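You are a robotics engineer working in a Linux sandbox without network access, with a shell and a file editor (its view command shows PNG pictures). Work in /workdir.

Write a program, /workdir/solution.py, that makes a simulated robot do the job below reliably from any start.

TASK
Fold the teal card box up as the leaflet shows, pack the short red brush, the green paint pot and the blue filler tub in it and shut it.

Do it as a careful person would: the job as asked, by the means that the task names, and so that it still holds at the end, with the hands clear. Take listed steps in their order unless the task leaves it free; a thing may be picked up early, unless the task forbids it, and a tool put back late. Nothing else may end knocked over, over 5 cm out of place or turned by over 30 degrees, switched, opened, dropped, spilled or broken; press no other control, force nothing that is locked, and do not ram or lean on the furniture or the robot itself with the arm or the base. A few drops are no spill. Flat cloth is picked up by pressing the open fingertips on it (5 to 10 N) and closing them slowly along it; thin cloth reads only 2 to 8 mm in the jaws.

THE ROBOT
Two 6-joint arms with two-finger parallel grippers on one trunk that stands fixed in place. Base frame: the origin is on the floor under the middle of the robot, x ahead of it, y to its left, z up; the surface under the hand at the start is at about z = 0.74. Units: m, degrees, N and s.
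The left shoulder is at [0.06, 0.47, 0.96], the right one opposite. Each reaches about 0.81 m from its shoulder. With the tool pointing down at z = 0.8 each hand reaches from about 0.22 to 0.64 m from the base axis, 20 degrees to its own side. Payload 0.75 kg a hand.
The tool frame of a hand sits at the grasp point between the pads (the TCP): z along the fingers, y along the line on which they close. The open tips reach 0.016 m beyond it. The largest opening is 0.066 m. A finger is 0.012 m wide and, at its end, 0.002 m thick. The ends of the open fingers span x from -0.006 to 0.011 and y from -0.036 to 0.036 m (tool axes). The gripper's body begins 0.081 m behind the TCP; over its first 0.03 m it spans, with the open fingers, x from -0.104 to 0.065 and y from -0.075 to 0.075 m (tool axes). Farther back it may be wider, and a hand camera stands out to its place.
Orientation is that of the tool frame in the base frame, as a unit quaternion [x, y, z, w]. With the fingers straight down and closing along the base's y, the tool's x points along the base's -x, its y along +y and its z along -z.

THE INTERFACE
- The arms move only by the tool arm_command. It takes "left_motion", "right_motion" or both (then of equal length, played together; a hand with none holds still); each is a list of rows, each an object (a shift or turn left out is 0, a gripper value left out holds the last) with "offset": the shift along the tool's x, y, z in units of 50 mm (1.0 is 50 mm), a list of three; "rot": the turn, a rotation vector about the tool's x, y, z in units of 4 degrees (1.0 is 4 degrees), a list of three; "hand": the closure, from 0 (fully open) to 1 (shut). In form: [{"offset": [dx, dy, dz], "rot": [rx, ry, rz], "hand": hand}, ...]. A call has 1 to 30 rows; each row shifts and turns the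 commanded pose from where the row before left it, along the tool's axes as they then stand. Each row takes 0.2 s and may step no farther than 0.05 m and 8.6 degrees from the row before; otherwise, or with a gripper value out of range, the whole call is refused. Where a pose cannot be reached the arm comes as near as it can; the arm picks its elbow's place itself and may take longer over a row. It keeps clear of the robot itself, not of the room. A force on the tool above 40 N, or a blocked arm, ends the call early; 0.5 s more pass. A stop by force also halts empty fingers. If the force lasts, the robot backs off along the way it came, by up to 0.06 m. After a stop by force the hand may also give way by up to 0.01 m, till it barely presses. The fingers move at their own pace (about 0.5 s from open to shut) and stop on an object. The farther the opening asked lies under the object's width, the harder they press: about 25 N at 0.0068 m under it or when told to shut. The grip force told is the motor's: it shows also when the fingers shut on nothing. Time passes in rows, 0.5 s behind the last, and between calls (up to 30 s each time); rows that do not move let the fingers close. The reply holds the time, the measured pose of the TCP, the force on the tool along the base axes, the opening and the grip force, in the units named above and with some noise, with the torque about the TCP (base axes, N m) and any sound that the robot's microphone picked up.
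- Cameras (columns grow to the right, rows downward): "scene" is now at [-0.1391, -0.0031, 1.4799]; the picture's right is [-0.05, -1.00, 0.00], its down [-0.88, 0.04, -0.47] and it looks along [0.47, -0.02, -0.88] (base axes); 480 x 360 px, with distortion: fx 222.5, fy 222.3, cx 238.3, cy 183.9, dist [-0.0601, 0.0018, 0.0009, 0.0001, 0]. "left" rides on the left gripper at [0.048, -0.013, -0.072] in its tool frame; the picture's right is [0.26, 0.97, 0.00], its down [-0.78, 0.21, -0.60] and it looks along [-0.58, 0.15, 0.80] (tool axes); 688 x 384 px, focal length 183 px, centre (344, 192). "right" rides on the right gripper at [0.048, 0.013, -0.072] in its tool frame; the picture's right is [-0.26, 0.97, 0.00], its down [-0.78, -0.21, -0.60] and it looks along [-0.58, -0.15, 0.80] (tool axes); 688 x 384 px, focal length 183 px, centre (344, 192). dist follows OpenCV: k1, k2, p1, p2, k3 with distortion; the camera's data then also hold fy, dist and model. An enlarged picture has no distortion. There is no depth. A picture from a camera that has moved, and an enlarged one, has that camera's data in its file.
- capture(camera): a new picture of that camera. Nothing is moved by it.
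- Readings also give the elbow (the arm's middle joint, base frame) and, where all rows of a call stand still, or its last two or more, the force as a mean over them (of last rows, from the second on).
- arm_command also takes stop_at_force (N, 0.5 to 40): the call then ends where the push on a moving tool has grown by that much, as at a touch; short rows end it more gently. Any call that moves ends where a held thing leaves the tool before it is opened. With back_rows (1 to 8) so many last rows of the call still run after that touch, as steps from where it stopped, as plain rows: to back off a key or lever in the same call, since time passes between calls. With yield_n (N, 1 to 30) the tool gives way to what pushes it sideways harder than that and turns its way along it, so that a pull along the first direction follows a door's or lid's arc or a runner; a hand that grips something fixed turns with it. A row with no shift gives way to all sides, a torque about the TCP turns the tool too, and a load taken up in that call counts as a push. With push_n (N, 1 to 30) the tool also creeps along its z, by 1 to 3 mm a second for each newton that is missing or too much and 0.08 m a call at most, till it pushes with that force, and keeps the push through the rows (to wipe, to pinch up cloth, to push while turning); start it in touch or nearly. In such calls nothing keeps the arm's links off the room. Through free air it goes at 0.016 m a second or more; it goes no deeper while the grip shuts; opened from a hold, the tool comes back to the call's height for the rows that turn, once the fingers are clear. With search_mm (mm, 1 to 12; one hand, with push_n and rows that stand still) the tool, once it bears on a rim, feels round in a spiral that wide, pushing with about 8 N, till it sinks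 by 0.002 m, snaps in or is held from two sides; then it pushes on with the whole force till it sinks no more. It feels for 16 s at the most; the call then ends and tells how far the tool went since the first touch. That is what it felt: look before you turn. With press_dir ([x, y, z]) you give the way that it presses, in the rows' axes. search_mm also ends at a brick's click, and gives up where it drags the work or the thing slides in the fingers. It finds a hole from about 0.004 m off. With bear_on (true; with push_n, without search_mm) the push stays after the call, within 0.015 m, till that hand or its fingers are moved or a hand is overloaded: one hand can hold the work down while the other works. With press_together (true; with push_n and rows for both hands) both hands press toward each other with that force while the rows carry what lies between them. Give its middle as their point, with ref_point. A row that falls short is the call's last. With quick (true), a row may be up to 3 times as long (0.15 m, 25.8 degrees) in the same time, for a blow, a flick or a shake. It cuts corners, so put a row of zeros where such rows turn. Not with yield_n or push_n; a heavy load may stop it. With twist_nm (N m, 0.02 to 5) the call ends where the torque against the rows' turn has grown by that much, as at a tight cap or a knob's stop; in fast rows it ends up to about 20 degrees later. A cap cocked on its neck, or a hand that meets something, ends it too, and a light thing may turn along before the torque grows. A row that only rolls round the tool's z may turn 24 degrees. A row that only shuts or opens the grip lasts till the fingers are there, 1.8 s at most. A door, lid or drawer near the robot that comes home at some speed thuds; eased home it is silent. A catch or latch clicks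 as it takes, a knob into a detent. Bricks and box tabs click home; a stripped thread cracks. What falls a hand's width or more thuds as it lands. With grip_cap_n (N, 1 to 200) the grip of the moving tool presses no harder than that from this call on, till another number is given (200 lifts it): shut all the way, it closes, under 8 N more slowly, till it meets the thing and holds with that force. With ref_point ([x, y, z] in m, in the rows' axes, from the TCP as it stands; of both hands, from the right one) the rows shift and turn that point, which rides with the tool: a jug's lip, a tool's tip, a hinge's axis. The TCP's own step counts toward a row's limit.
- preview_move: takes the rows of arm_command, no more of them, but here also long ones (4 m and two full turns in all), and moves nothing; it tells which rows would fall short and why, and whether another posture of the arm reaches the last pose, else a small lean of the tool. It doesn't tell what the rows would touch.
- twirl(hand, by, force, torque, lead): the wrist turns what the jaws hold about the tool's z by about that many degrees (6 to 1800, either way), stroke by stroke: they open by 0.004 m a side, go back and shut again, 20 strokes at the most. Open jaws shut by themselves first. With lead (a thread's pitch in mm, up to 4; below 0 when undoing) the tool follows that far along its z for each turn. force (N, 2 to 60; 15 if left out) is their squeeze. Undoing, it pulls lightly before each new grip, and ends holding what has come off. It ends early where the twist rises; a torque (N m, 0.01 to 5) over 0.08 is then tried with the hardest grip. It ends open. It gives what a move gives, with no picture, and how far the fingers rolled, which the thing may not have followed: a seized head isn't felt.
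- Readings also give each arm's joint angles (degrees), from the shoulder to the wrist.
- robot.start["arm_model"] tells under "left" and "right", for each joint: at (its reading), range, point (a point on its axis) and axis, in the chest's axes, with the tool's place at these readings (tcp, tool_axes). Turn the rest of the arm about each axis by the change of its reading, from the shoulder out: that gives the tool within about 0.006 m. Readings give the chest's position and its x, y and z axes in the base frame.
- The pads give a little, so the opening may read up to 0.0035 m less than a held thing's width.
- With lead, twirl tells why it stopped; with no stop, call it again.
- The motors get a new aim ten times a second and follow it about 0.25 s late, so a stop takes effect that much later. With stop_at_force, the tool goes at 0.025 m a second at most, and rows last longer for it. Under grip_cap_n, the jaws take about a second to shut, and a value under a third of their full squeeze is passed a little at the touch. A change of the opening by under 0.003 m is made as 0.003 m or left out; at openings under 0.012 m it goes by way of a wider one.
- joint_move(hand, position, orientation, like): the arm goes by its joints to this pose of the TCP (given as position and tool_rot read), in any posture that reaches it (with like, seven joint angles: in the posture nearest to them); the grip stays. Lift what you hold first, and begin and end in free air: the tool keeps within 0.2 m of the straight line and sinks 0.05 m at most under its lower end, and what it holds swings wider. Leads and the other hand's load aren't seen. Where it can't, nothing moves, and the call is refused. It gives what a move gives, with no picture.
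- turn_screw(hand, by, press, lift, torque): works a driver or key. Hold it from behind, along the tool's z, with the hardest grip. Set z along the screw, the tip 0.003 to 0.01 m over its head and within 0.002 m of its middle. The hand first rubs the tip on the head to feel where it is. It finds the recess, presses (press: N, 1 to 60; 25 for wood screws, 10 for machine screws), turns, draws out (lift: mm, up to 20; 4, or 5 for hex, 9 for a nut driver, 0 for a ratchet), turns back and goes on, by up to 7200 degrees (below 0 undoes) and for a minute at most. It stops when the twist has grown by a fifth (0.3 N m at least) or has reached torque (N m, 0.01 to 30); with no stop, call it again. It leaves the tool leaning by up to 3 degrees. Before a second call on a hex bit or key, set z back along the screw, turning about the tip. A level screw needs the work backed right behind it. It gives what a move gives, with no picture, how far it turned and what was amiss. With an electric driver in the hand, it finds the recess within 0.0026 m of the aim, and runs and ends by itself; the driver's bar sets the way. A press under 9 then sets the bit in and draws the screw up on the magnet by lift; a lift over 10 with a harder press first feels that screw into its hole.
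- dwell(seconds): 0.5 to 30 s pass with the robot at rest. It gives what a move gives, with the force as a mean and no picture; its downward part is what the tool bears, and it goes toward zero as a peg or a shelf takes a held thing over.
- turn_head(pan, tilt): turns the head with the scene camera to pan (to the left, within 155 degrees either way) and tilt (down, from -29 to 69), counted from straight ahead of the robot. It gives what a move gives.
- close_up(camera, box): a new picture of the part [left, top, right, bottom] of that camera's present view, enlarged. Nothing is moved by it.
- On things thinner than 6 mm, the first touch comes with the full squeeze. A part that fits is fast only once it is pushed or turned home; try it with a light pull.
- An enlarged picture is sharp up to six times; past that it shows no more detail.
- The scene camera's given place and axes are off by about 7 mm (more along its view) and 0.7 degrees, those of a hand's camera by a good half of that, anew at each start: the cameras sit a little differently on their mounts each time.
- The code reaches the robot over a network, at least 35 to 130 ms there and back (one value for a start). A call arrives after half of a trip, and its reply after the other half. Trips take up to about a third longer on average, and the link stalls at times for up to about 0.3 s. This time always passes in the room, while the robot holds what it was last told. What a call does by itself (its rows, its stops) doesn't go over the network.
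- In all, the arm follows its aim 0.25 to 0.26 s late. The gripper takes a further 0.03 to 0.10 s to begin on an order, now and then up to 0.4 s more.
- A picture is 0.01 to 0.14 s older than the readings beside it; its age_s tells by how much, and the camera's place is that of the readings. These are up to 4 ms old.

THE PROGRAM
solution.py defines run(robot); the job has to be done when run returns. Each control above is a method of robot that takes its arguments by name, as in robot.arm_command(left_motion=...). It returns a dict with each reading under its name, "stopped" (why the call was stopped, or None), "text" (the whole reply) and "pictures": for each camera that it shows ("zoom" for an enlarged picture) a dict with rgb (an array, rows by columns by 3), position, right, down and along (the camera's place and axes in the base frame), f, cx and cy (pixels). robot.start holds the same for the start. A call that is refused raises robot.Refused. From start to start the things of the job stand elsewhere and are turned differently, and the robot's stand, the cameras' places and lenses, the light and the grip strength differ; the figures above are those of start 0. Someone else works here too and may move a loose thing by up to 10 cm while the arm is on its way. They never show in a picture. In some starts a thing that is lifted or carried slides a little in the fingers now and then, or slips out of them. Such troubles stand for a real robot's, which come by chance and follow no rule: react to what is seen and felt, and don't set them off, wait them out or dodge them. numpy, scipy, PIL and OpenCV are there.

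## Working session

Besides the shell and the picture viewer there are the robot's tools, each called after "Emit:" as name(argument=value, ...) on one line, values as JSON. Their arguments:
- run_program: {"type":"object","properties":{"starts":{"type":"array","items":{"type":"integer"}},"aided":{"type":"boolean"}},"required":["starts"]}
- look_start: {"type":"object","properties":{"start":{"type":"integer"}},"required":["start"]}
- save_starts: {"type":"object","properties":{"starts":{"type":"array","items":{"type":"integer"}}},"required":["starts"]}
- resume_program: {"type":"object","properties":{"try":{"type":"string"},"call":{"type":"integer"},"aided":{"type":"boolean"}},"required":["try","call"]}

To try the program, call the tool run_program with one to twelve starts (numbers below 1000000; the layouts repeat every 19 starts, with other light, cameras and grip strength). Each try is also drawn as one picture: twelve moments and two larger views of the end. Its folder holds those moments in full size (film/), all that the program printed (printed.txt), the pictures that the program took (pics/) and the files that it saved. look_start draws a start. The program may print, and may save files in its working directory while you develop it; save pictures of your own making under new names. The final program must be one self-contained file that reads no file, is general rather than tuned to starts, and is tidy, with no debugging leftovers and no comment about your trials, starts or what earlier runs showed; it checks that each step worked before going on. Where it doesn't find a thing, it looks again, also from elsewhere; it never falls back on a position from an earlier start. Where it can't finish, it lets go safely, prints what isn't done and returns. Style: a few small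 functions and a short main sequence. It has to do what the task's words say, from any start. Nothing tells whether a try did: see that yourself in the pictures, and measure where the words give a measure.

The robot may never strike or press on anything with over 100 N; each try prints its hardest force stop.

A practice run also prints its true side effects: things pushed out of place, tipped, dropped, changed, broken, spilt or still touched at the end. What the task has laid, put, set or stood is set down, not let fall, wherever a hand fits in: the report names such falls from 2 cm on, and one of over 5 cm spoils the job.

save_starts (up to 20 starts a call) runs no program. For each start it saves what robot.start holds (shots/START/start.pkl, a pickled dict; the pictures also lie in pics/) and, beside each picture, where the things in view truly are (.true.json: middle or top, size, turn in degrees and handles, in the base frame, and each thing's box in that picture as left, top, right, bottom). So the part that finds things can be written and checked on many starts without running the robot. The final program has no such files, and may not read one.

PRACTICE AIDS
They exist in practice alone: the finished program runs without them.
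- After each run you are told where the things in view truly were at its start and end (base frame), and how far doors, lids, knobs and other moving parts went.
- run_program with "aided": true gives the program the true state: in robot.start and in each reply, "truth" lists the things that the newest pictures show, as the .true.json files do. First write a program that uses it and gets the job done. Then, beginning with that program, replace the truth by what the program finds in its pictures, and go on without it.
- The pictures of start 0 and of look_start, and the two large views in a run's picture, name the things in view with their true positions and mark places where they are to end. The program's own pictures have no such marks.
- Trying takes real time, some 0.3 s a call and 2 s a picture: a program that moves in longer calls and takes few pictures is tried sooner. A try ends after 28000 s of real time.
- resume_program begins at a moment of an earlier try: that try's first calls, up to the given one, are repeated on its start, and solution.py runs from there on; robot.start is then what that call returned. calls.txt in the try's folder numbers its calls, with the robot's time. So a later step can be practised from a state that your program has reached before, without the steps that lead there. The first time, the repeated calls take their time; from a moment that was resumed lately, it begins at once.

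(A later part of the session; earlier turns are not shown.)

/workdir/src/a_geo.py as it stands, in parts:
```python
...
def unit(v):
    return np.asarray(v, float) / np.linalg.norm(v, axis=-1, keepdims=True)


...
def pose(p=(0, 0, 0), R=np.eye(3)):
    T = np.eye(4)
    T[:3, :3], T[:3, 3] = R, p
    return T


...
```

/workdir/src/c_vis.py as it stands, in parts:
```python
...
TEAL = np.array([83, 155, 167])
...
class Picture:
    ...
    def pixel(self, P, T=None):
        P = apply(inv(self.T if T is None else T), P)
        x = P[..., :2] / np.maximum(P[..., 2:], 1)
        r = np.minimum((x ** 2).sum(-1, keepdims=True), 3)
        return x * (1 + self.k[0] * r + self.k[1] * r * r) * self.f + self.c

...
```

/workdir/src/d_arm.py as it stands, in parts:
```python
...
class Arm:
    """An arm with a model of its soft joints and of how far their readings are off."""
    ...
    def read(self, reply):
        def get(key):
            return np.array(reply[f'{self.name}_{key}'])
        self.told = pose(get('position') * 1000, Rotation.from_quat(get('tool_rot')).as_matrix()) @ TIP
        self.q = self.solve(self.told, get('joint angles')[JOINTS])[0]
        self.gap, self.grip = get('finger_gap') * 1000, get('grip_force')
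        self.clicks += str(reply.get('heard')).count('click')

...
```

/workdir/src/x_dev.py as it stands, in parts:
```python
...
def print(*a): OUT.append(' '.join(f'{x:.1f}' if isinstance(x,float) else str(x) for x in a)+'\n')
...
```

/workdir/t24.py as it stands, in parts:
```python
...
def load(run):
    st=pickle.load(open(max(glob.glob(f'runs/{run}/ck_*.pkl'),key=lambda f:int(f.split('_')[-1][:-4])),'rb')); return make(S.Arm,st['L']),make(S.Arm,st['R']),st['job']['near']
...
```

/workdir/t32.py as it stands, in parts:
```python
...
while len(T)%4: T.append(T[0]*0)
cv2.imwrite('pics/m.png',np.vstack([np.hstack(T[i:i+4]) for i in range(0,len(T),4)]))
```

```bash
cd /workdir && cat src/a_geo.py src/b_box.py; cat src/c_vis.py
```

```text
"""Fold a flat card box up, pack three things in it and shut it.

The head's camera follows the box with a model of its panels, and the hands' cameras tell how far the arms' readings are
off. Card springs back, so each crease is bent past its mark and held there. Each step is checked with the hands clear.
"""
import re
from contextlib import suppress
from itertools import cycle

import cv2
import numpy as np
from scipy.ndimage import map_coordinates
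from scipy.optimize import least_squares
from scipy.spatial import ConvexHull
from scipy.spatial.transform import Rotation


class Trouble(Exception):
    """A move or a step did not come off."""


# ---------------------------------------------------------------- geometry (mm, degrees)

TABLE = 740.0
X, Y, Z = np.eye(3)


def cos(degrees):
    return np.cos(np.radians(degrees))


def sin(degrees):
    return np.sin(np.radians(degrees))


def unit(v):
    return np.asarray(v, float) / np.linalg.norm(v, axis=-1, keepdims=True)


def heading(v):
    return np.degrees(np.arctan2(v[1], v[0]))


def turn(axis, degrees):
    return Rotation.from_rotvec(np.asarray(axis, float) * np.radians(degrees)).as_matrix()


def rotvec(R):
    return Rotation.from_matrix(R).as_rotvec(degrees=True)


def orthonormal(R):
    U, _, V = np.linalg.svd(R)
    return U @ V


def pose(p=(0, 0, 0), R=np.eye(3)):
    T = np.eye(4)
    T[:3, :3], T[:3, 3] = R, p
    return T


def on_table(x, y, yaw=0):
    return pose((x, y, TABLE), turn(Z, yaw))


def about(point, axis, degrees):
    R = turn(axis, degrees)
    return pose(point - R @ np.asarray(point, float), R)


def aim(p, fingers, closing):
    z = unit(fingers)
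    y = unit(closing - z * (z @ closing))
    return pose(p, np.array([np.cross(y, z), y, z]).T)


def inv(T):
    return pose(-T[:3, :3].T @ T[:3, 3], T[:3, :3].T)


def apply(T, P):
    return np.asarray(P, float) @ T[:3, :3].T + T[:3, 3]


def nudge(x):
    return pose(x[:3], turn(x[3:6], 1))


def raised(T, height):
    return pose(height * Z) @ T


def difference(A, B):
    return np.r_[B[:3, 3] - A[:3, 3], rotvec(B[:3, :3] @ A[:3, :3].T)]


def distance(A, B):
    return np.linalg.norm(B[:3, 3] - A[:3, 3])


def between(A, B, t):
    d = difference(A, B) * t
    return pose(A[:3, 3] + d[:3], turn(d[3:], 1) @ A[:3, :3])


def line(A, B, step, swing=6):
    n = int(max(distance(A, B) / step, np.linalg.norm(difference(A, B)[3:]) / swing)) + 1
    return [between(A, B, (i + 1) / n) for i in range(n)]


def keyed(*keys):
    """Rows of numbers running evenly from key to key; each key but the first begins with its count of rows."""
    rows = [np.array(keys[0], float)]
    for count, *key in keys[1:]:
        rows += list(np.linspace(rows[-1], key, count + 1)[1:])
    return rows


# ---------------------------------------------------------------- the box

CARD = 2.8
FAR, NEAR = 'far', 'near'


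def panels():
    """Each panel's parent, a point on its crease, the way it extends from there, and its outline in the flat blank."""
    def mirrored(half):
        return half + [(-u, v) for u, v in half[::-1]]

    table = {
        'base': (None, None, None, mirrored([(86.5, 86.5), (86.5, -86.5)])),
        'front wall': ('base', (0, 86.5), (0, 1), mirrored([(88, 131.8), (88, 86.5)])),
        'wall top': ('front wall', (0, 131.8), (0, 1), mirrored([(84, 138.5), (84, 131.8)])),
        'inner wall': ('wall top', (0, 138.5), (0, 1), mirrored(
            [(29.5, 183.5), (31, 186.5), (63.5, 186.5), (65, 183.5), (81.3, 183.5), (84, 138.5)])),
        'back wall': ('base', (0, -86.5), (0, -1), mirrored([(86, -86.5), (86, -131.4)])),
        'lid': ('back wall', (0, -131.4), (0, -1), mirrored([(82.2, -131.4), (82.2, -295)])),
        'flap': ('lid', (0, -295), (0, -1), mirrored([(77, -295), (65.2, -331.5)]))}
    for where, s in (FAR, 1), (NEAR, -1):
        for name, parent, (u, v), (du, dv), outline in [
                ('side', 'base', (86.5, 0), (1, 0), [(86.5, 85), (131.7, 85), (131.7, -84.5), (86.5, -84.5)]),
                ('front ear', f'{where} side', (86.5, 83.3), (0, 1),
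                 [(89.5, 144), (120, 144), (130, 124), (130, 83.3), (89.5, 83.3)]),
                ('back ear', f'{where} side', (86.5, -83), (0, -1),
                 [(89.5, -83), (130, -83), (130, -117), (120, -136), (89.5, -136)]),
                ('wing', 'lid', (81.9, -213), (1, 0),
                 [(81.9, -138), (95, -143.5), (105, -156), (118.6, -179), (118.6, -274), (81.9, -288)])]:
            table[f'{where} {name}'] = parent, (s * u, v), (s * du, dv), [(s * a, b) for a, b in outline][::s]
    return table


PANELS = panels()
SLOTS = [[(30, 83.3), (30, 79), (65.5, 79), (65.5, 83.3)][::-1], [(-30, 83.3), (-30, 79), (-65.5, 79), (-65.5, 83.3)]]


def rim(outline, hole=False):
    """Points along an outline of the flat blank, each with the direction that leads off the card."""
    corners, points = np.array(outline, float), []
    sense = np.sign(cv2.contourArea(corners.astype(np.float32), True)) * (-1 if hole else 1)
    for a, b in zip(corners, np.roll(corners, -1, 0)):
        t = unit(b - a)
        points += [[*(a + t * s), 0, sense * t[1], -sense * t[0], 0] for s in np.arange(3, np.linalg.norm(b - a) - 2.9, 3)]
    return np.array(points)


RIMS = {name: rim(panel[3]) for name, panel in PANELS.items()}
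RIMS['base'] = np.vstack([rim(slot, True) for slot in SLOTS])
HULLS = {name: ConvexHull(panel[3]).equations for name, panel in PANELS.items()}


def family(name):
    return [name] + [member for child, panel in PANELS.items() if panel[0] == name for member in family(child)]


def extent(name):
    """How far a panel reaches from its crease."""
    _, point, way, outline = PANELS[name]
    return ((np.array(outline) - point) @ way).max()


class Box:
    """Where the box stands and how far each crease is bent."""

    def __init__(self, T):
        self.T, self.angle = T, dict.fromkeys(list(PANELS)[1:], 0.0)

    def is_at(self, T, reach, swing):
        return distance(self.T, T) < reach and abs(difference(self.T, T)[5]) < swing

    def with_lid(self, wall, lid):
        box, wing = Box(self.T), 88 if wall > 80 else 62
        box.angle = {**self.angle, 'back wall': wall, 'lid': lid, 'far wing': wing, 'near wing': wing}
        return box

    @staticmethod
    def flat_crease(name):
        _, point, way, _ = PANELS[name]
        return pose((*point, CARD / 2), np.array([[*way, 0], [-way[1], way[0], 0], Z]).T)

    def crease(self, name):
        """Frame on the crease: x toward the unbent panel, z to the inside of the box."""
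        return self.panel(PANELS[name][0]) @ self.flat_crease(name)

    def panel(self, name):
        if name == 'base':
            return self.T
        return self.crease(name) @ pose(R=turn(-Y, self.angle[name])) @ inv(self.flat_crease(name))

    def face(self, name, eye):
        """The frame of that face of a panel which is turned to the eye."""
        T = self.panel(name)
        return T @ pose(CARD * (apply(inv(T), eye)[2] > 0) * Z)

    def outlines(self, eye):
        return [apply(self.face(name, eye), [(u, v, 0) for u, v in panel[3]]) for name, panel in PANELS.items()]

    def covers(self, eye, P, own):
        """Whether a panel other than a point's own lies between the eye and the point."""
        hit = np.zeros(len(P), bool)
        for name, hull in HULLS.items():
            back = inv(self.panel(name))
            start, ends = apply(back, eye) - CARD / 2 * Z, apply(back, P) - CARD / 2 * Z
            share = start[2] / (start[2] - ends[:, 2] + 1e-9)
            through = (start + share[:, None] * (ends - start))[:, :2]
            hit |= (own != name) & (share > 0) & (share < 1) & ((through @ hull[:, :2].T + hull[:, 2]).max(1) < 0)
        return hit

    def edges(self, eye, names=tuple(PANELS), cut=False):
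        """Visible points where the teal faces end, or on the brown cut, with the ways off the card and along it."""
        parts, own = [], []
        for name in names:
            T, points = self.panel(name) @ pose(CARD / 2 * Z) if cut else self.face(name, eye), RIMS[name]
            parts.append([apply(T, points[:, :3]), points[:, 3:] @ T[:3, :3].T, np.cross(points[:, 3:], Z) @ T[:3, :3].T])
            own += [name] * len(points)
        edges = np.concatenate(parts, 1)
        return edges[:, ~self.covers(eye, edges[0], np.array(own))]

# ---------------------------------------------------------------- pictures

TEAL = np.array([83, 155, 167])


def tint(rgb):
    teal = rgb[..., 1:].mean(-1) - rgb[..., 0]
    return teal / (teal + 2 * rgb[..., 0] + 20)


class Picture:
    def __init__(self, data, gains=1, correction=np.eye(4)):
        axes = orthonormal(np.array([data['right'], data['down'], data['along']]).T)
        self.T = pose(np.array(data['position']) * 1000, axes) @ correction
        self.f = np.array([data['f'], data.get('fy', data['f'])])
        self.c = np.array([data['cx'], data['cy']]) - 0.5
        self.k = data.get('dist', [0, 0])
        self.rgb = cv2.GaussianBlur(data['rgb'].astype(np.float32), (0, 0), 0.8) * np.float32(gains)
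        self.teal = self.rgb[..., 1:].mean(-1) - self.rgb[..., 0]
        self.tint = tint(self.rgb)

    def pixel(self, P, T=None):
        P = apply(inv(self.T if T is None else T), P)
        x = P[..., :2] / np.maximum(P[..., 2:], 1)
        r = np.minimum((x ** 2).sum(-1, keepdims=True), 3)
        return x * (1 + self.k[0] * r + self.k[1] * r * r) * self.f + self.c

    def inside(self, p, margin=4):
        h, w = self.teal.shape
        return (p[..., 0] > margin) & (p[..., 0] < w - 1 - margin) & (p[..., 1] > margin) & (p[..., 1] < h - 1 - margin)

    def across(self, edges, T=None):
        """Pixels of edge points, and the unit steps in the picture that lead off the card."""
        P, off, along = edges
        p = self.pixel(P, T)
        t = unit(self.pixel(P + along, T) - p + 1e-9)
        n = np.stack([-t[:, 1], t[:, 0]], 1)
        return p, n * np.sign(((self.pixel(P + off, T) - p) * n).sum(1))[:, None]


def sample(image, p):
    return map_coordinates(image, [p[..., 1], p[..., 0]], order=1, mode='nearest')


def teal_ends(pic, T, edges, reach):
    """For each edge point, the place within reach (pixels) where the teal ends most sharply."""
    p, n = pic.across(edges, T)
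    s = np.arange(-reach - 2, reach + 2.1, 0.5)
    path = p[:, None] + s[:, None] * n[:, None]
    teal, hue = sample(pic.teal, path), sample(pic.tint, path)
    drop = (teal[:, :-4] - teal[:, 4:]) * (hue[:, :-4] > 0.16)
    i, k = np.arange(len(p)), drop.argmax(1).clip(1, len(s) - 6)
    a, b, c = drop[i, k - 1], drop[i, k], drop[i, k + 1]
    off = s[k + 2] + 0.25 * (a - c) / np.minimum(a - 2 * b + c, -1e-6)
    ok = pic.inside(p) & (apply(inv(T), edges[0])[:, 2] > 30) & (abs(off) < reach + 0.5)
    ok &= (b > 8) & (hue[i, k] - hue[i, k + 4] > 0.08)
    if reach > 5:
        ok &= sample(pic.tint, p + (off + 5)[:, None] * n) < 0.1
    return ok, p + off[:, None] * n, n


def fit_edges(pic, camera, count, edges, reaches):
    """The numbers x for which camera(x) sees the edges where the picture has them, their information, and the hits."""
    x = np.zeros(count)
    for reach in reaches:
        ok, found, n = teal_ends(pic, camera(x), edges, reach)
        if ok.sum() < 25:
            return None

        def miss(x):
            return ((pic.pixel(edges[0, ok], camera(x)) - found[ok]) * n[ok]).sum(1)
        for _ in range(4):
            r = miss(x)
            J = np.stack([(miss(x + e * 0.01) - r) / 0.01 for e in np.eye(count)], 1)
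            w = 1 / (1 + (r / (reach / 5 + 0.1)) ** 2)
            information = J.T @ (J * w[:, None])
            x = x - np.linalg.solve(information + np.eye(count) * reach * 0.01, J.T @ (w * r))
    return x, information, abs(r) < 1


def locate_camera(pic, T, blank, reaches):
    """The camera's pose and its information matrix from a view of the flat blank, starting at a guess T."""
    edges = blank.edges(T[:3, 3])
    on_slots = abs(apply(inv(blank.T), edges[0])[:, 1] - 81) < 3
    edges = edges[:, on_slots | ~blank.covers(T[:3, 3], edges[0] + 3 * edges[1] - 2 * Z, '')]
    fit = fit_edges(pic, lambda x: T @ nudge(x), 6, edges, reaches)
    return (T @ nudge(fit[0]), fit[1], fit[2].sum()) if fit and fit[2].mean() > 0.75 and fit[2].sum() > 115 else None


def plan(pic, centre, half, height=0, step=3):
    """A picture laid onto a level plane: the points of a square grid, and their colours."""
    ticks = np.arange(-(half // step), half // step + 1) * step
    points = np.stack(np.broadcast_arrays(centre[0] + ticks[:, None], centre[1] + ticks, TABLE + height), -1)
    return points, cv2.remap(pic.rgb, pic.pixel(points).astype(np.float32), None, cv2.INTER_LINEAR)


def white_balance(pic):
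    """The gains that give the card, which is the least red of all that is large on the table, its own colour."""
    rgb = plan(pic, (400, -130), 250)[1].reshape(-1, 3)
    rgb = rgb[rgb[:, 1] > 0.45 * np.percentile(rgb[:, 1], 90)]
    return TEAL / np.median(rgb[tint(rgb) > np.percentile(tint(rgb), 95) - 0.08], 0)


def bare(rgb):
    """Where the light wood of the table shows."""
    light = 3 * rgb[..., 1] - 2 * rgb[..., 2]
    return (light > 0.7 * np.percentile(light[rgb[..., 1] > 0], 85)) & (tint(rgb) < 0.1)


def card_or_table(rgb):
    """1 for card, -1 for table, and next to nothing for what may hide either."""
    return np.clip((tint(rgb) - 0.1) / 0.1, -0.1, 1) - 0.9 * bare(rgb).astype(np.float32)


def fill(shape, polygons):
    mask = np.zeros(shape, np.float32)
    for polygon in polygons:
        cv2.fillPoly(mask, [np.round(polygon * 16).astype(np.int32)], 1, shift=4)
    return mask


def search_box(pic, box, reach, turns):
    """The pose within reach and turns of the expected one at which the box's silhouette covers the most card."""
    step, half, eye, expected = 4, 380, pic.T[:3, 3], box.T
    points, rgb = plan(pic, expected[:3, 3], half + reach, 0, step)
    evidence, middle, best = card_or_table(rgb), points[half // step:-(half // step), half // step:-(half // step)], None
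    for degrees in turns:
        box.T = expected @ pose(R=turn(Z, degrees))
        shadows = [eye + (P - eye) * (TABLE - eye[2]) / (P[:, 2:] - eye[2]) for P in box.outlines(eye)]
        template = fill((2 * half // step + 1,) * 2, [(P - expected[:3, 3] + half)[:, 1::-1] / step for P in shadows])
        scores = cv2.matchTemplate(evidence, template, cv2.TM_CCORR) / template.sum()
        if best is None or scores.max() > best[0]:
            best = scores.max(), pose(middle.reshape(-1, 3)[scores.argmax()], box.T[:3, :3])
    box.T = expected
    return best[1]


def refine_box(pic, box, guess):
    """How many edge points agree with the picture, and at which pose near a guess they do."""
    def moved(x):
        return guess @ nudge([x[0], x[1], 0, 0, 0, x[2]])
    expected, box.T = box.T, guess
    edges, box.T = box.edges(pic.T[:3, 3]), expected
    fit = fit_edges(pic, lambda x: guess @ inv(moved(x)) @ pic.T, 3, edges, (7, 5, 3, 2, 2))
    return (fit[2].sum(), moved(fit[0])) if fit else (0, guess)


def locate_box(pic, box, reach, swing):
    """Put the box where the picture shows it, within a reach and swing of where it was; False if it doesn't show."""
    coarse = search_box(pic, box, reach, range(-swing, swing + 1, 3))
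    near, *far = (refine_box(pic, box, guess) for guess in [box.T] + [coarse @ pose(v * Y) for v in (0, -6, 6)])
    hits, T = max([near] + [fit for fit in far if 0.95 * fit[0] > near[0]], key=lambda fit: fit[0])
    if hits >= 60:
        box.T = T
    return hits >= 60


def measure(pic, box, name, angles, margin=15):
    """Set a crease to the angle at which silhouette and cut edges fit best, if that beats the expected one by a margin."""
    eye, evidence = pic.T[:3, 3], card_or_table(pic.rgb)
    lines = np.clip(cv2.morphologyEx(pic.tint, cv2.MORPH_BLACKHAT, np.ones((7, 7))) / 0.15 - 0.25, -0.25, 1)
    scale = (pic.f[0] / np.linalg.norm(box.T[:3, 3] - eye)) ** 2
    angles, scores = [box.angle[name], *angles], []
    for box.angle[name] in angles:
        P, off, _ = box.edges(eye, family(name), cut=True)
        facing = np.clip((unit(eye - P) * off).sum(1), 0, 1)
        covered = (evidence * fill(evidence.shape, [pic.pixel(P) for P in box.outlines(eye)])).sum() / scale
        scores.append(covered + 16 * facing @ sample(lines, pic.pixel(P)))
    scores[0] += margin
    box.angle[name] = angles[np.argmax(scores)]
    return max(scores)


def table_edges(pic):
    """How near to the robot and how far to its left the table is seen to reach."""
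    points, rgb = plan(pic, (400, 280), 220)
    x, y, wood = points[:, 0, 0], points[0, :, 1], bare(rgb) | (tint(rgb) > 0.2)
    near = x[np.argmax(wood[:, y < 260].mean(1) > 0.5)] + 8
    return near, y[wood[(x > near) & (x < near + 200)].mean(0) > 0.4].max() - 5


# ---------------------------------------------------------------- the things to pack

def blobs(image, least):
    """The masks of the patches that stand out at one of several levels and have at least so many pixels."""
    for level in 0.3, 0.5, 0.7:
        mask = cv2.morphologyEx((image > level).astype(np.uint8), cv2.MORPH_OPEN, np.ones((5, 5)))
        _, labels, stats, _ = cv2.connectedComponentsWithStats(mask)
        for label in 1 + np.flatnonzero(stats[1:, cv2.CC_STAT_AREA] > least):
            yield labels == label


class Thing:
    """One of the things to pack: its size, the colour that marks it and its place in the box."""

    def __init__(self, name, length, width, height, place, colour):
        self.name, self.length, self.width, self.height, self.place, self.colour = name, length, width, height, place, colour
        self.long, self.opening, self.T, self.set_down = length > width, min(width + 22, 66), None, False

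    def hold(self, nod):
        """The pose of the fingertips that hold it, in its own frame."""
        return pose((12 if self.long else 16) * Z, turn(-Y, nod)) @ DOWN @ pose(8 * Z)

    def fills(self, gap):
        """Whether shut fingers that are so far apart hold it."""
        return self.width - 12 < gap < self.width + 3

    def spine(self, T):
        """Points whose circles of the thing's width make up its outline."""
        return apply(T, np.outer(np.linspace(-0.5, 0.5, 7) * (self.length - self.width), X))[:, :2]

    def low_parts(self, T, nod=0):
        """Where the open fingers come down beside it and, with a hand that leans far, the hand's camera."""
        return apply(T, [(x, s * (self.opening / 2 + 3), 0) for s in (-1, 1) for x in (0, -90 * (nod > 30))])[:, None, :2]

    def find(self, pic, around, half):
        """Where in a square the thing stands, judged by its coloured lid or handle; None if that isn't seen."""
        step, long = 1.5, self.long
        points, rgb = plan(pic, around, half, self.height - 5, step)
        member = np.clip(self.colour(*np.moveaxis(np.log(rgb + 8), -1, 0)), 0, 1)
        wanted, found = np.array([19, 60] if long else [self.width] * 2), []
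        for blob in blobs(member, 600 / step ** 2):
            spread, axes = np.linalg.eigh(np.cov(points[blob][:, :2].T))
            misfit = abs(np.log(np.sqrt(spread * (12 if long else 16)) / wanted)).max()
            found.append((misfit - member[blob].mean() / 3, points[blob].mean(0), heading(axes[:, 1]) * long))
        if not found or min(f[0] for f in found) > 0.15:
            return None
        _, middle, yaw = min(found, key=lambda f: f[0])
        if not long:
            return on_table(*middle[:2])
        ways = [on_table(*middle[:2], yaw + flip) for flip in (0, 180)]
        return max(ways, key=lambda T: self.ferrule(pic, T)) @ pose(27 * X)

    @staticmethod
    def ferrule(pic, T):
        """How clearly a grey strip beyond the handle's end stands out from its surroundings, and is no other thing."""
        def strip(image, y):
            return sample(image, pic.pixel(apply(T, [(x, y, 11) for x in range(38, 84, 2)])))
        red, green, blue = np.moveaxis(np.log(pic.rgb + 8), -1, 0)
        contrast = np.minimum(*(abs(strip(blue - red, 0) - strip(blue - red, y)) for y in (-24, 24)))
        coloured = strip(green - red, 0) > 0.15
        return contrast[:8] @ ~coloured[:8] - 0.1 * coloured.sum()


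def things():
    return [Thing('red brush', 119, 24, 17, (0, -42), lambda r, g, b: (r - np.maximum(g, b)) / 0.4 - 2 * abs(g - b)),
            Thing('blue tub', 50, 50, 28, (36, 16), lambda r, g, b: np.minimum(b - g - 0.12, g - r) / 0.25),
            Thing('green pot', 42, 42, 34, (-36, 16),
                  lambda r, g, b: np.min([g - r - 0.03, 0.42 - (g - r), 2 * (g - b) + 0.08, g - 4.3], 0) / 0.18)]
```

```bash
cd /workdir && cat mk sub.py && cat > t33.py <<'E'
import pickle,glob,re,cv2,numpy as np,importlib.machinery as M,sys
V=M.SourceFileLoader('v','./v').load_module()
G={}
for f in 'a_geo b_box c_vis d_arm'.split(): exec(open(f'src/{f}.py').read(),G)
globals().update(G)
np.set_printoptions(precision=1,suppress=True,linewidth=200)
def cases():
    out=[]
    for run in sorted(glob.glob('runs/06[5-8]_*')+glob.glob('runs/070_*')):
        try: st,log=pickle.load(open(run+'/log.pkl','rb'))
        except Exception: continue
        if 'arm_model' not in st: continue
        class Rb: start=st
        try: arms={n:Arm(Rb,n) for n in('left','right')}
        except Exception as e: continue
        for l,f in V.pictures(run):
            if l[1]=='close_up' and l[2]['camera']!='scene':
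                d=dict(l[3]['pictures']['zoom']); d['rgb']=cv2.imread(f)[...,::-1].copy(); a=arms[l[2]['camera']]
                out.append((run[5:],l[0],a.name,a.side,a.mount,d))
    return out
if __name__=='__main__':
    C=cases(); pickle.dump(C,open('/tmp/mounts.pkl','wb')); print(len(C))
E
python3 t33.py
```

```text
#!/usr/bin/env python3
# mk STOP [runprefix stage]  |  mk final
import sys,glob,base64,zlib,pickle,py_compile,re
files=sorted(glob.glob('/workdir/src/*.py'))
if sys.argv[1]=='final':
    s=''.join(l for f in files if 'x_dev' not in f for l in open(f) if not l.rstrip().endswith('#dev')); s=re.sub(r'\n{4,}','\n\n\n',s)
else:
    s=''.join(open(f).read() for f in files); r=None
    if len(sys.argv)>2:
        f=sorted(glob.glob(f'/workdir/runs/{sys.argv[2]}*/ck_{sys.argv[3]}.pkl'))[-1]; b=open(f,'rb').read(); r=base64.b64encode(zlib.compress(b)).decode(); print(f.split('/')[-2],'call',pickle.loads(b)['n'])
    s+=f'\nSTOP={int(sys.argv[1])}\nRESUME={r!r}\n'
open('/workdir/solution.py','w').write(s); py_compile.compile('/workdir/solution.py',doraise=True)
def sub(p,*pairs):
    p='/workdir/src/'+p+'.py'; s=open(p).read()
    for a,b in pairs:
        assert s.count(a)==1,(s.count(a),a); s=s.replace(a,b)
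    open(p,'w').write(s)
def cut(p,a,b,new):
    p='/workdir/src/'+p+'.py'; s=open(p).read(); assert s.count(a)==1,a; i=s.index(a); j=s.index(b,i); open(p,'w').write(s[:i]+new+s[j:])
202
```

```bash
cd /workdir && cat > t34.py <<'E'
from t33 import *
C=pickle.load(open('/tmp/mounts.pkl','rb'))
def fit(c,k,mode,gap=66.1):
    run,n,name,side,mount,data=c
    gains = TEAL / np.median(data['rgb'][:, 280:400], (0, 1))
    pic = Picture(data, gains)
    teal, green = pic.teal, pic.rgb[..., 1]
    dark = ((teal < 0.55 * np.median(teal[:, 280:400])) & (green < 0.85 * np.median(green[:, 280:400]))).astype(np.uint8)
    m=cv2.morphologyEx(dark, cv2.MORPH_OPEN, np.ones((k, k)))
    if mode==1: m=cv2.dilate(m,np.ones((7,7)))&cv2.morphologyEx(dark, cv2.MORPH_OPEN, np.ones((3, 3)))
    labels = cv2.connectedComponents(m)[1]
    corners, found = np.array([[x, y * gap / 2, 0] for y in (-1, 1) for x in (5, -5)]), []
    for sign in -1, 1:
        column, row = pic.pixel(np.array([0, sign * (gap / 2 + 2), -14]), mount).astype(int).clip(30)
        patch = labels[row - 30:row + 30, column - 30:column + 30]
        if not patch.any():
            return None,None,m,[]
        points = np.argwhere(labels == np.bincount(patch[patch > 0]).argmax())[:, ::-1]
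        for across, down in ((1, -0.7), (1, 0.28)) if sign != side else ((0.5, -0.8), (1, -0.15)):
            reach = points @ unit([-sign * across, down])
            found.append(points[reach > reach.max() - 0.7].mean(0))
    f = least_squares(lambda x: (pic.pixel(corners, pose(x) @ mount) - found).ravel(), np.zeros(3), loss='soft_l1')
    return f.x,abs(f.fun).max(),m,found
if __name__=='__main__':
  ref=[fit(c,3,0) for c in C]
  for k,mode in (3,0),(7,0),(9,1),(13,1),(17,1),(21,1):
    r=[fit(c,k,mode) for c in C]
    ok=[x[1] is not None and x[1]<7 for x in r]
    d=[a[0]-b[0] for a,b in zip(r,ref) if a[1] is not None and b[1] is not None and a[1]<7 and b[1]<7]
    print(k,mode,sum(ok),len(ok),'diff',np.mean(d,0).round(2),np.abs(d).max(0), 'maxnorm',max(np.linalg.norm(x[0]) for x,o in zip(r,ok) if o))
E
python3 t34.py
```

```text
3 0 88 202 diff [0. 0. 0.] [0. 0. 0.] maxnorm 15.646774966811096
7 0 117 202 diff [-0.  0. -0.] [0.1 0.  0.3] maxnorm 15.627279305756714
9 1 136 202 diff [0. 0. 0.] [0. 0. 0.] maxnorm 15.646774966811096
13 1 149 202 diff [0. 0. 0.] [0. 0. 0.] maxnorm 15.646774966811096
17 1 150 202 diff [ 0.1  0.  -0.1] [0.2 0.  0.2] maxnorm 15.748742292447828
21 1 147 202 diff [ 0.1  0.  -0.2] [0.3 0.1 0.3] maxnorm 15.986965632977014
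```

```bash
cd /workdir && cat > t35.py <<'E'
from t34 import *
T=[]
r=[fit(c,13,1) for c in C]
print(np.sort([x[1] for x in r if x[1] is not None]))
bad=[(c,x) for c,x in zip(C,r) if x[1] is None or x[1]>7]
for c,x in bad[::3][:16]:
    i=c[5]['rgb'][...,::-1].copy()
    cs=cv2.findContours(x[2],cv2.RETR_LIST,cv2.CHAIN_APPROX_NONE)[0]; cv2.drawContours(i,cs,-1,(0,255,255),1)
    for p in x[3]: cv2.circle(i,tuple(int(v) for v in p),7,(0,0,255),2)
    i=cv2.resize(i,(344,192),interpolation=cv2.INTER_AREA); cv2.putText(i,f'{c[0][9:]} {c[1]} {c[2]}',(4,16),0,.5,(255,0,255),1); T.append(i)
while len(T)%4: T.append(T[0]*0)
cv2.imwrite('pics/m.png',np.vstack([np.hstack(T[i:i+4]) for i in range(0,len(T),4)]))
E
python3 t35.py
```

```text
[  0.7   0.7   0.8   0.8   0.8   0.8   0.9   0.9   0.9   0.9   0.9   0.9   0.9   0.9   1.    1.    1.    1.    1.    1.    1.1   1.1   1.1   1.1   1.1   1.1   1.1   1.1   1.1   1.1   1.1   1.1   1.1
   1.2   1.2   1.2   1.2   1.2   1.2   1.3   1.3   1.4   1.4   1.4   1.4   1.4   1.4   1.4   1.4   1.5   1.5   1.5   1.5   1.5   1.6   1.6   1.6   1.6   1.6   1.6   1.6   1.6   1.7   1.7   1.7   1.7
   1.7   1.7   1.7   1.8   1.8   1.8   1.8   1.8   1.8   1.8   1.8   1.8   1.8   1.8   1.8   1.9   1.9   1.9   1.9   1.9   1.9   2.    2.    2.    2.    2.1   2.1   2.1   2.1   2.1   2.1   2.1   2.2
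   2.2   2.3   2.3   2.3   2.3   2.3   2.3   2.3   2.3   2.3   2.4   2.4   2.4   2.4   2.4   2.4   2.5   2.5   2.5   2.5   2.5   2.5   2.6   2.6   2.6   2.6   2.7   2.7   2.8   2.8   2.8   2.8   2.8
   2.8   2.9   2.9   2.9   3.    3.1   3.2   3.6   4.1   5.3   5.3   5.5   5.5   5.9   6.    6.1   6.4   9.7   9.7  10.3  10.7  10.7  10.8  11.4  16.5  17.4  17.7  37.9  40.3  83.4 102.8 107.2 112.6
 119.5 122.5 125.  144.6 148.9 153.6 156.6 173.4 185.1 190.1 197.7 199.4 199.9 199.9 211.6 212.2 212.2 214.8 215.2 216.4 216.5 216.6 217.  217.  217.  217.7 218.  218.1 220.7 221.2 221.2 225.2 234.4
 234.6 234.6 239.6 239.8]
```

View /workdir/pics/m.png

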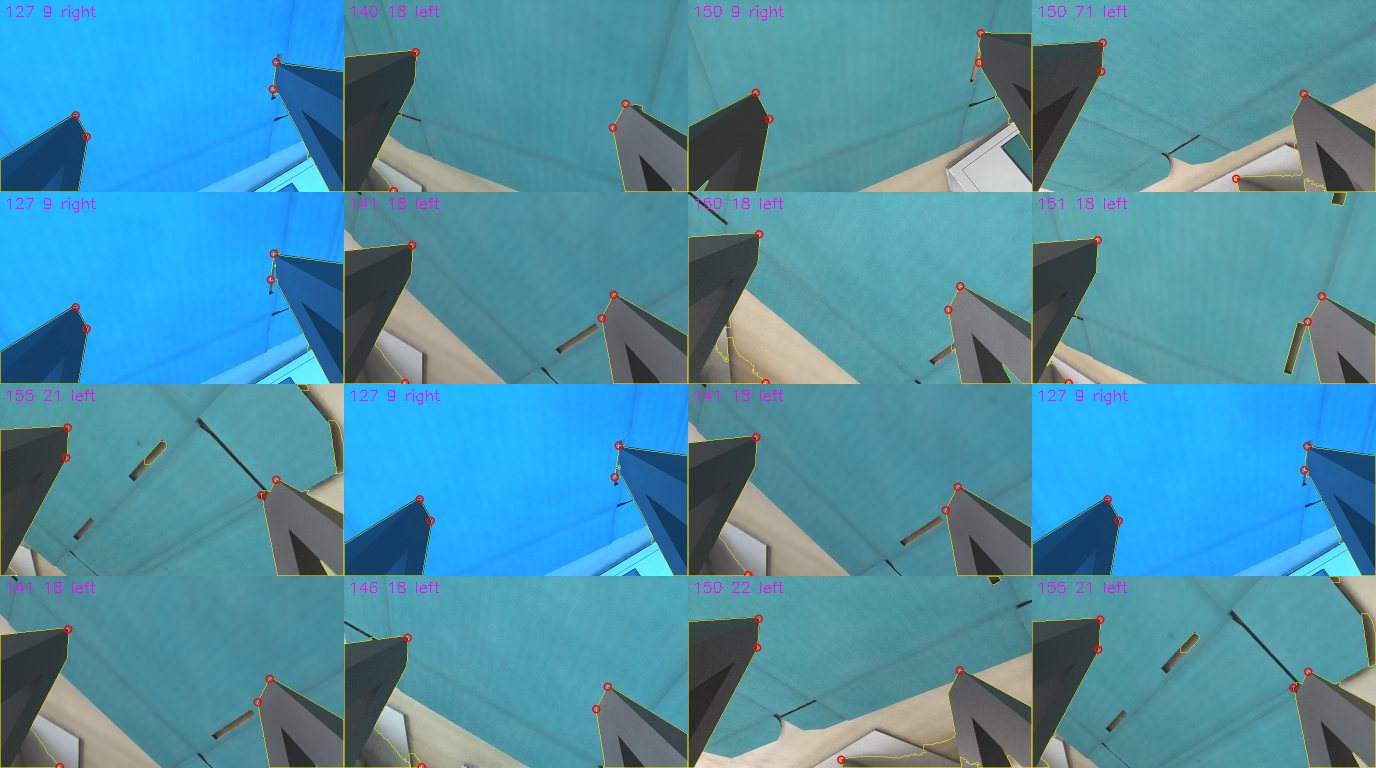

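```bash
cd /workdir && python3 - <<'E'
s=open('t34.py').read()
s=s.replace("            found.append(points[reach > reach.max() - 0.7].mean(0))\n","            found.append(points[reach > reach.max() - 0.7].mean(0))\n            points = points[np.linalg.norm(points - found[-1], axis=1) < 90]\n")
s=s.replace("(3,0),(7,0),(9,1),(13,1),(17,1),(21,1)","(3,0),(7,0),(9,0),(13,0),(9,1),(13,1),(17,1)")
open('t34.py','w').write(s)
E
python3 t34.py; python3 t35.py
```

```text
3 0 171 202 diff [0. 0. 0.] [0. 0. 0.] maxnorm 15.646774966811096
7 0 176 202 diff [-0. -0. -0.] [0.1 0.  0.3] maxnorm 15.627279305756714
9 0 184 202 diff [ 0.  -0.  -0.1] [0.2 0.1 0.4] maxnorm 15.655974015271157
13 0 181 202 diff [ 0.1  0.  -0.2] [0.3 0.1 0.5] maxnorm 15.851491859683506
9 1 179 202 diff [0. 0. 0.] [0. 0. 0.] maxnorm 15.646774966811096
13 1 189 202 diff [ 0.  0. -0.] [0.  0.  0.1] maxnorm 15.646774966811096
17 1 189 202 diff [ 0.1  0.  -0.1] [0.2 0.  0.2] maxnorm 15.748742292447828
[  0.7   0.7   0.8   0.8   0.8   0.8   0.8   0.9   0.9   0.9   0.9   0.9   0.9   0.9   0.9   0.9   1.    1.    1.    1.    1.    1.    1.    1.1   1.1   1.1   1.1   1.1   1.1   1.1   1.1   1.1   1.1
   1.1   1.1   1.1   1.1   1.2   1.2   1.2   1.2   1.2   1.2   1.3   1.3   1.3   1.4   1.4   1.4   1.4   1.4   1.4   1.4   1.4   1.5   1.5   1.5   1.5   1.5   1.5   1.5   1.6   1.6   1.6   1.6   1.6
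   1.6   1.6   1.6   1.6   1.6   1.6   1.6   1.7   1.7   1.7   1.7   1.7   1.7   1.7   1.7   1.7   1.7   1.8   1.8   1.8   1.8   1.8   1.8   1.8   1.8   1.8   1.8   1.8   1.8   1.8   1.9   1.9   1.9
   1.9   1.9   1.9   1.9   1.9   2.    2.    2.    2.    2.    2.    2.    2.1   2.1   2.1   2.1   2.1   2.1   2.1   2.1   2.2   2.2   2.2   2.2   2.3   2.3   2.3   2.3   2.3   2.3   2.3   2.3   2.3
   2.3   2.3   2.3   2.3   2.4   2.4   2.4   2.4   2.4   2.4   2.5   2.5   2.5   2.5   2.5   2.5   2.6   2.6   2.6   2.6   2.6   2.6   2.6   2.7   2.7   2.8   2.8   2.8   2.8   2.8   2.8   2.8   2.9
   2.9   2.9   3.    3.    3.    3.    3.    3.1   3.1   3.1   3.1   3.2   3.3   3.6   3.8   4.1   5.3   5.3   5.5   5.5   5.9   6.    6.1   6.4   9.7   9.7  10.3  10.7  10.8  11.4  16.5  17.4  17.7
  20.8  37.9  47.5 148.9]
```

```bash
cd /workdir && cat > t36.py <<'E'
from t34 import *
from collections import defaultdict
for k,mode in (9,0),(13,1):
  D=defaultdict(dict)
  for c in C:
    x=fit(c,k,mode)
    if x[1] is not None: D[(c[0][9:],c[2])][c[1]]=x
  print(k,mode)
  for key,d in sorted(D.items()):
    good=[x for x in d.values() if x[1]<12]
    if any(x[1]>3.5 for x in good) or (good and np.ptp([x[0] for x in good],axis=0).max()>1): print(key,[(n,x[0].round(1).tolist(),round(x[1],1)) for n,x in d.items()])
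E
python3 t36.py
```

```text
9 0
('127', 'left') [(18, [-0.5, 0.2, -3.8], np.float64(3.3)), (22, [-0.7, 0.2, -3.7], np.float64(3.0)), (86, [-0.3, 0.1, -4.3], np.float64(4.6)), (93, [-0.3, 0.1, -4.3], np.float64(4.7))]
('127', 'right') [(9, [2.4, -1.5, -2.3], np.float64(17.8)), (13, [3.8, -1.2, -0.9], np.float64(6.2))]
('141', 'right') [(9, [-2.5, -0.5, 1.3], np.float64(4.4)), (13, [-2.5, -0.5, 1.4], np.float64(3.0))]
('142', 'left') [(18, [-3.8, -3.6, 5.9], np.float64(3.8)), (22, [-3.7, -3.5, 5.7], np.float64(3.0)), (89, [-3.7, -3.7, 5.7], np.float64(3.8)), (93, [-3.6, -3.7, 5.7], np.float64(3.4))]
('142', 'right') [(9, [1.5, -2.4, -10.7], np.float64(3.9)), (13, [1.5, -2.4, -10.4], np.float64(4.3))]
('143', 'left') [(18, [-4.5, 0.0, -1.0], np.float64(4.3))]
('144', 'left') [(18, [-6.2, -5.7, -2.3], np.float64(5.4))]
('144', 'right') [(9, [-1.0, 2.9, 0.5], np.float64(3.0)), (13, [-0.9, 2.9, 0.5], np.float64(3.5))]
('145', 'right') [(9, [2.5, -2.9, -1.5], np.float64(2.3)), (13, [2.4, -2.9, -1.8], np.float64(3.6))]
('146', 'left') [(18, [3.9, 3.2, -2.8], np.float64(3.8)), (22, [3.9, 3.2, -2.8], np.float64(2.7)), (26, [4.0, 3.3, -2.8], np.float64(3.7))]
('147', 'right') [(9, [-6.1, 2.1, 8.5], np.float64(4.7)), (13, [-6.1, 2.1, 8.6], np.float64(4.3))]
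('150', 'left') [(18, [-2.5, 1.2, -5.1], np.float64(5.1)), (22, [-2.4, 1.3, -5.3], np.float64(5.1)), (71, [-2.4, 1.3, -5.3], np.float64(4.0)), (75, [-2.4, 1.3, -5.3], np.float64(4.1))]
('150', 'right') [(9, [-6.4, -4.1, 3.7], np.float64(5.3)), (13, [-6.5, -4.1, 3.8], np.float64(3.8))]
('151', 'right') [(9, [-4.0, 4.2, -5.2], np.float64(3.4)), (13, [-4.1, 4.2, -5.2], np.float64(3.6)), (58, [-4.1, 4.2, -5.2], np.float64(3.8))]
('152', 'left') [(17, [2.1, 1.5, 0.3], np.float64(2.7)), (21, [2.2, 1.6, 0.2], np.float64(3.0)), (68, [2.5, 1.5, -0.3], np.float64(3.6)), (72, [2.4, 1.5, -0.2], np.float64(3.3))]
('154', 'right') [(9, [1.1, -0.7, -0.3], np.float64(3.7)), (13, [1.1, -0.7, -0.3], np.float64(3.8)), (17, [1.1, -0.7, -0.2], np.float64(3.9))]
('155', 'right') [(9, [3.6, -1.8, -0.8], np.float64(3.9)), (13, [3.8, -1.8, -1.0], np.float64(2.0))]
('156', 'left') [(18, [4.6, -0.5, -3.0], np.float64(3.2)), (22, [4.5, -0.4, -2.9], np.float64(3.2)), (72, [4.6, -0.5, -3.1], np.float64(3.2)), (74, [4.7, -0.4, -2.8], np.float64(4.2))]
('156', 'right') [(9, [2.3, 1.2, -8.7], np.float64(3.5)), (13, [2.2, 1.2, -8.5], np.float64(2.5))]
('157', 'left') [(20, [-3.4, -2.5, -2.1], np.float64(4.3)), (24, [-3.2, -2.5, -2.3], np.float64(2.7)), (90, [-3.4, -2.5, -2.1], np.float64(4.4)), (94, [-3.4, -2.5, -2.2], np.float64(4.6))]
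('206', 'right') [(9, [4.9, 1.3, -3.5], np.float64(3.9)), (13, [4.9, 1.2, -3.4], np.float64(4.2))]
('207', 'left') [(18, [5.2, 2.6, 2.4], np.float64(3.6)), (22, [75.3, 29.7, -101.4], np.float64(148.8)), (74, [5.3, 2.6, 2.2], np.float64(2.9)), (78, [5.4, 2.6, 2.0], np.float64(3.0))]
('207', 'right') [(9, [-3.9, -4.4, 2.5], np.float64(2.7)), (13, [-3.8, -4.4, 2.5], np.float64(4.0))]
('79', 'left') [(21, [1.9, -1.8, 2.0], np.float64(8.3)), (25, [2.2, -1.7, 1.8], np.float64(2.1))]
('89', 'left') [(21, [3.4, 0.1, 1.6], np.float64(3.4)), (25, [3.3, 0.2, 1.7], np.float64(2.2)), (94, [3.3, 0.1, 1.6], np.float64(3.7))]
('89', 'right') [(9, [-7.1, 1.2, 3.8], np.float64(3.9)), (13, [-7.0, 1.2, 3.8], np.float64(5.2))]
('90', 'right') [(9, [-12.4, -1.5, 0.7], np.float64(56.4)), (13, [-2.7, 3.5, -1.7], np.float64(4.1))]
13 1
('127', 'right') [(9, [3.6, -1.0, -1.8], np.float64(10.7)), (13, [3.9, -1.1, -1.0], np.float64(5.3))]
('150', 'right') [(9, [-6.4, -4.1, 3.9], np.float64(6.0)), (13, [-6.4, -4.1, 3.9], np.float64(2.5))]
('157', 'left') [(20, [-3.3, -2.5, -2.0], np.float64(3.1)), (24, [-3.1, -2.4, -2.5], np.float64(3.6)), (90, [-3.3, -2.5, -2.0], np.float64(2.2)), (94, [-3.3, -2.5, -2.0], np.float64(2.4))]
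('79', 'left') [(21, [2.3, -1.7, 1.7], np.float64(5.9)), (25, [2.2, -1.7, 1.9], np.float64(1.2))]
```

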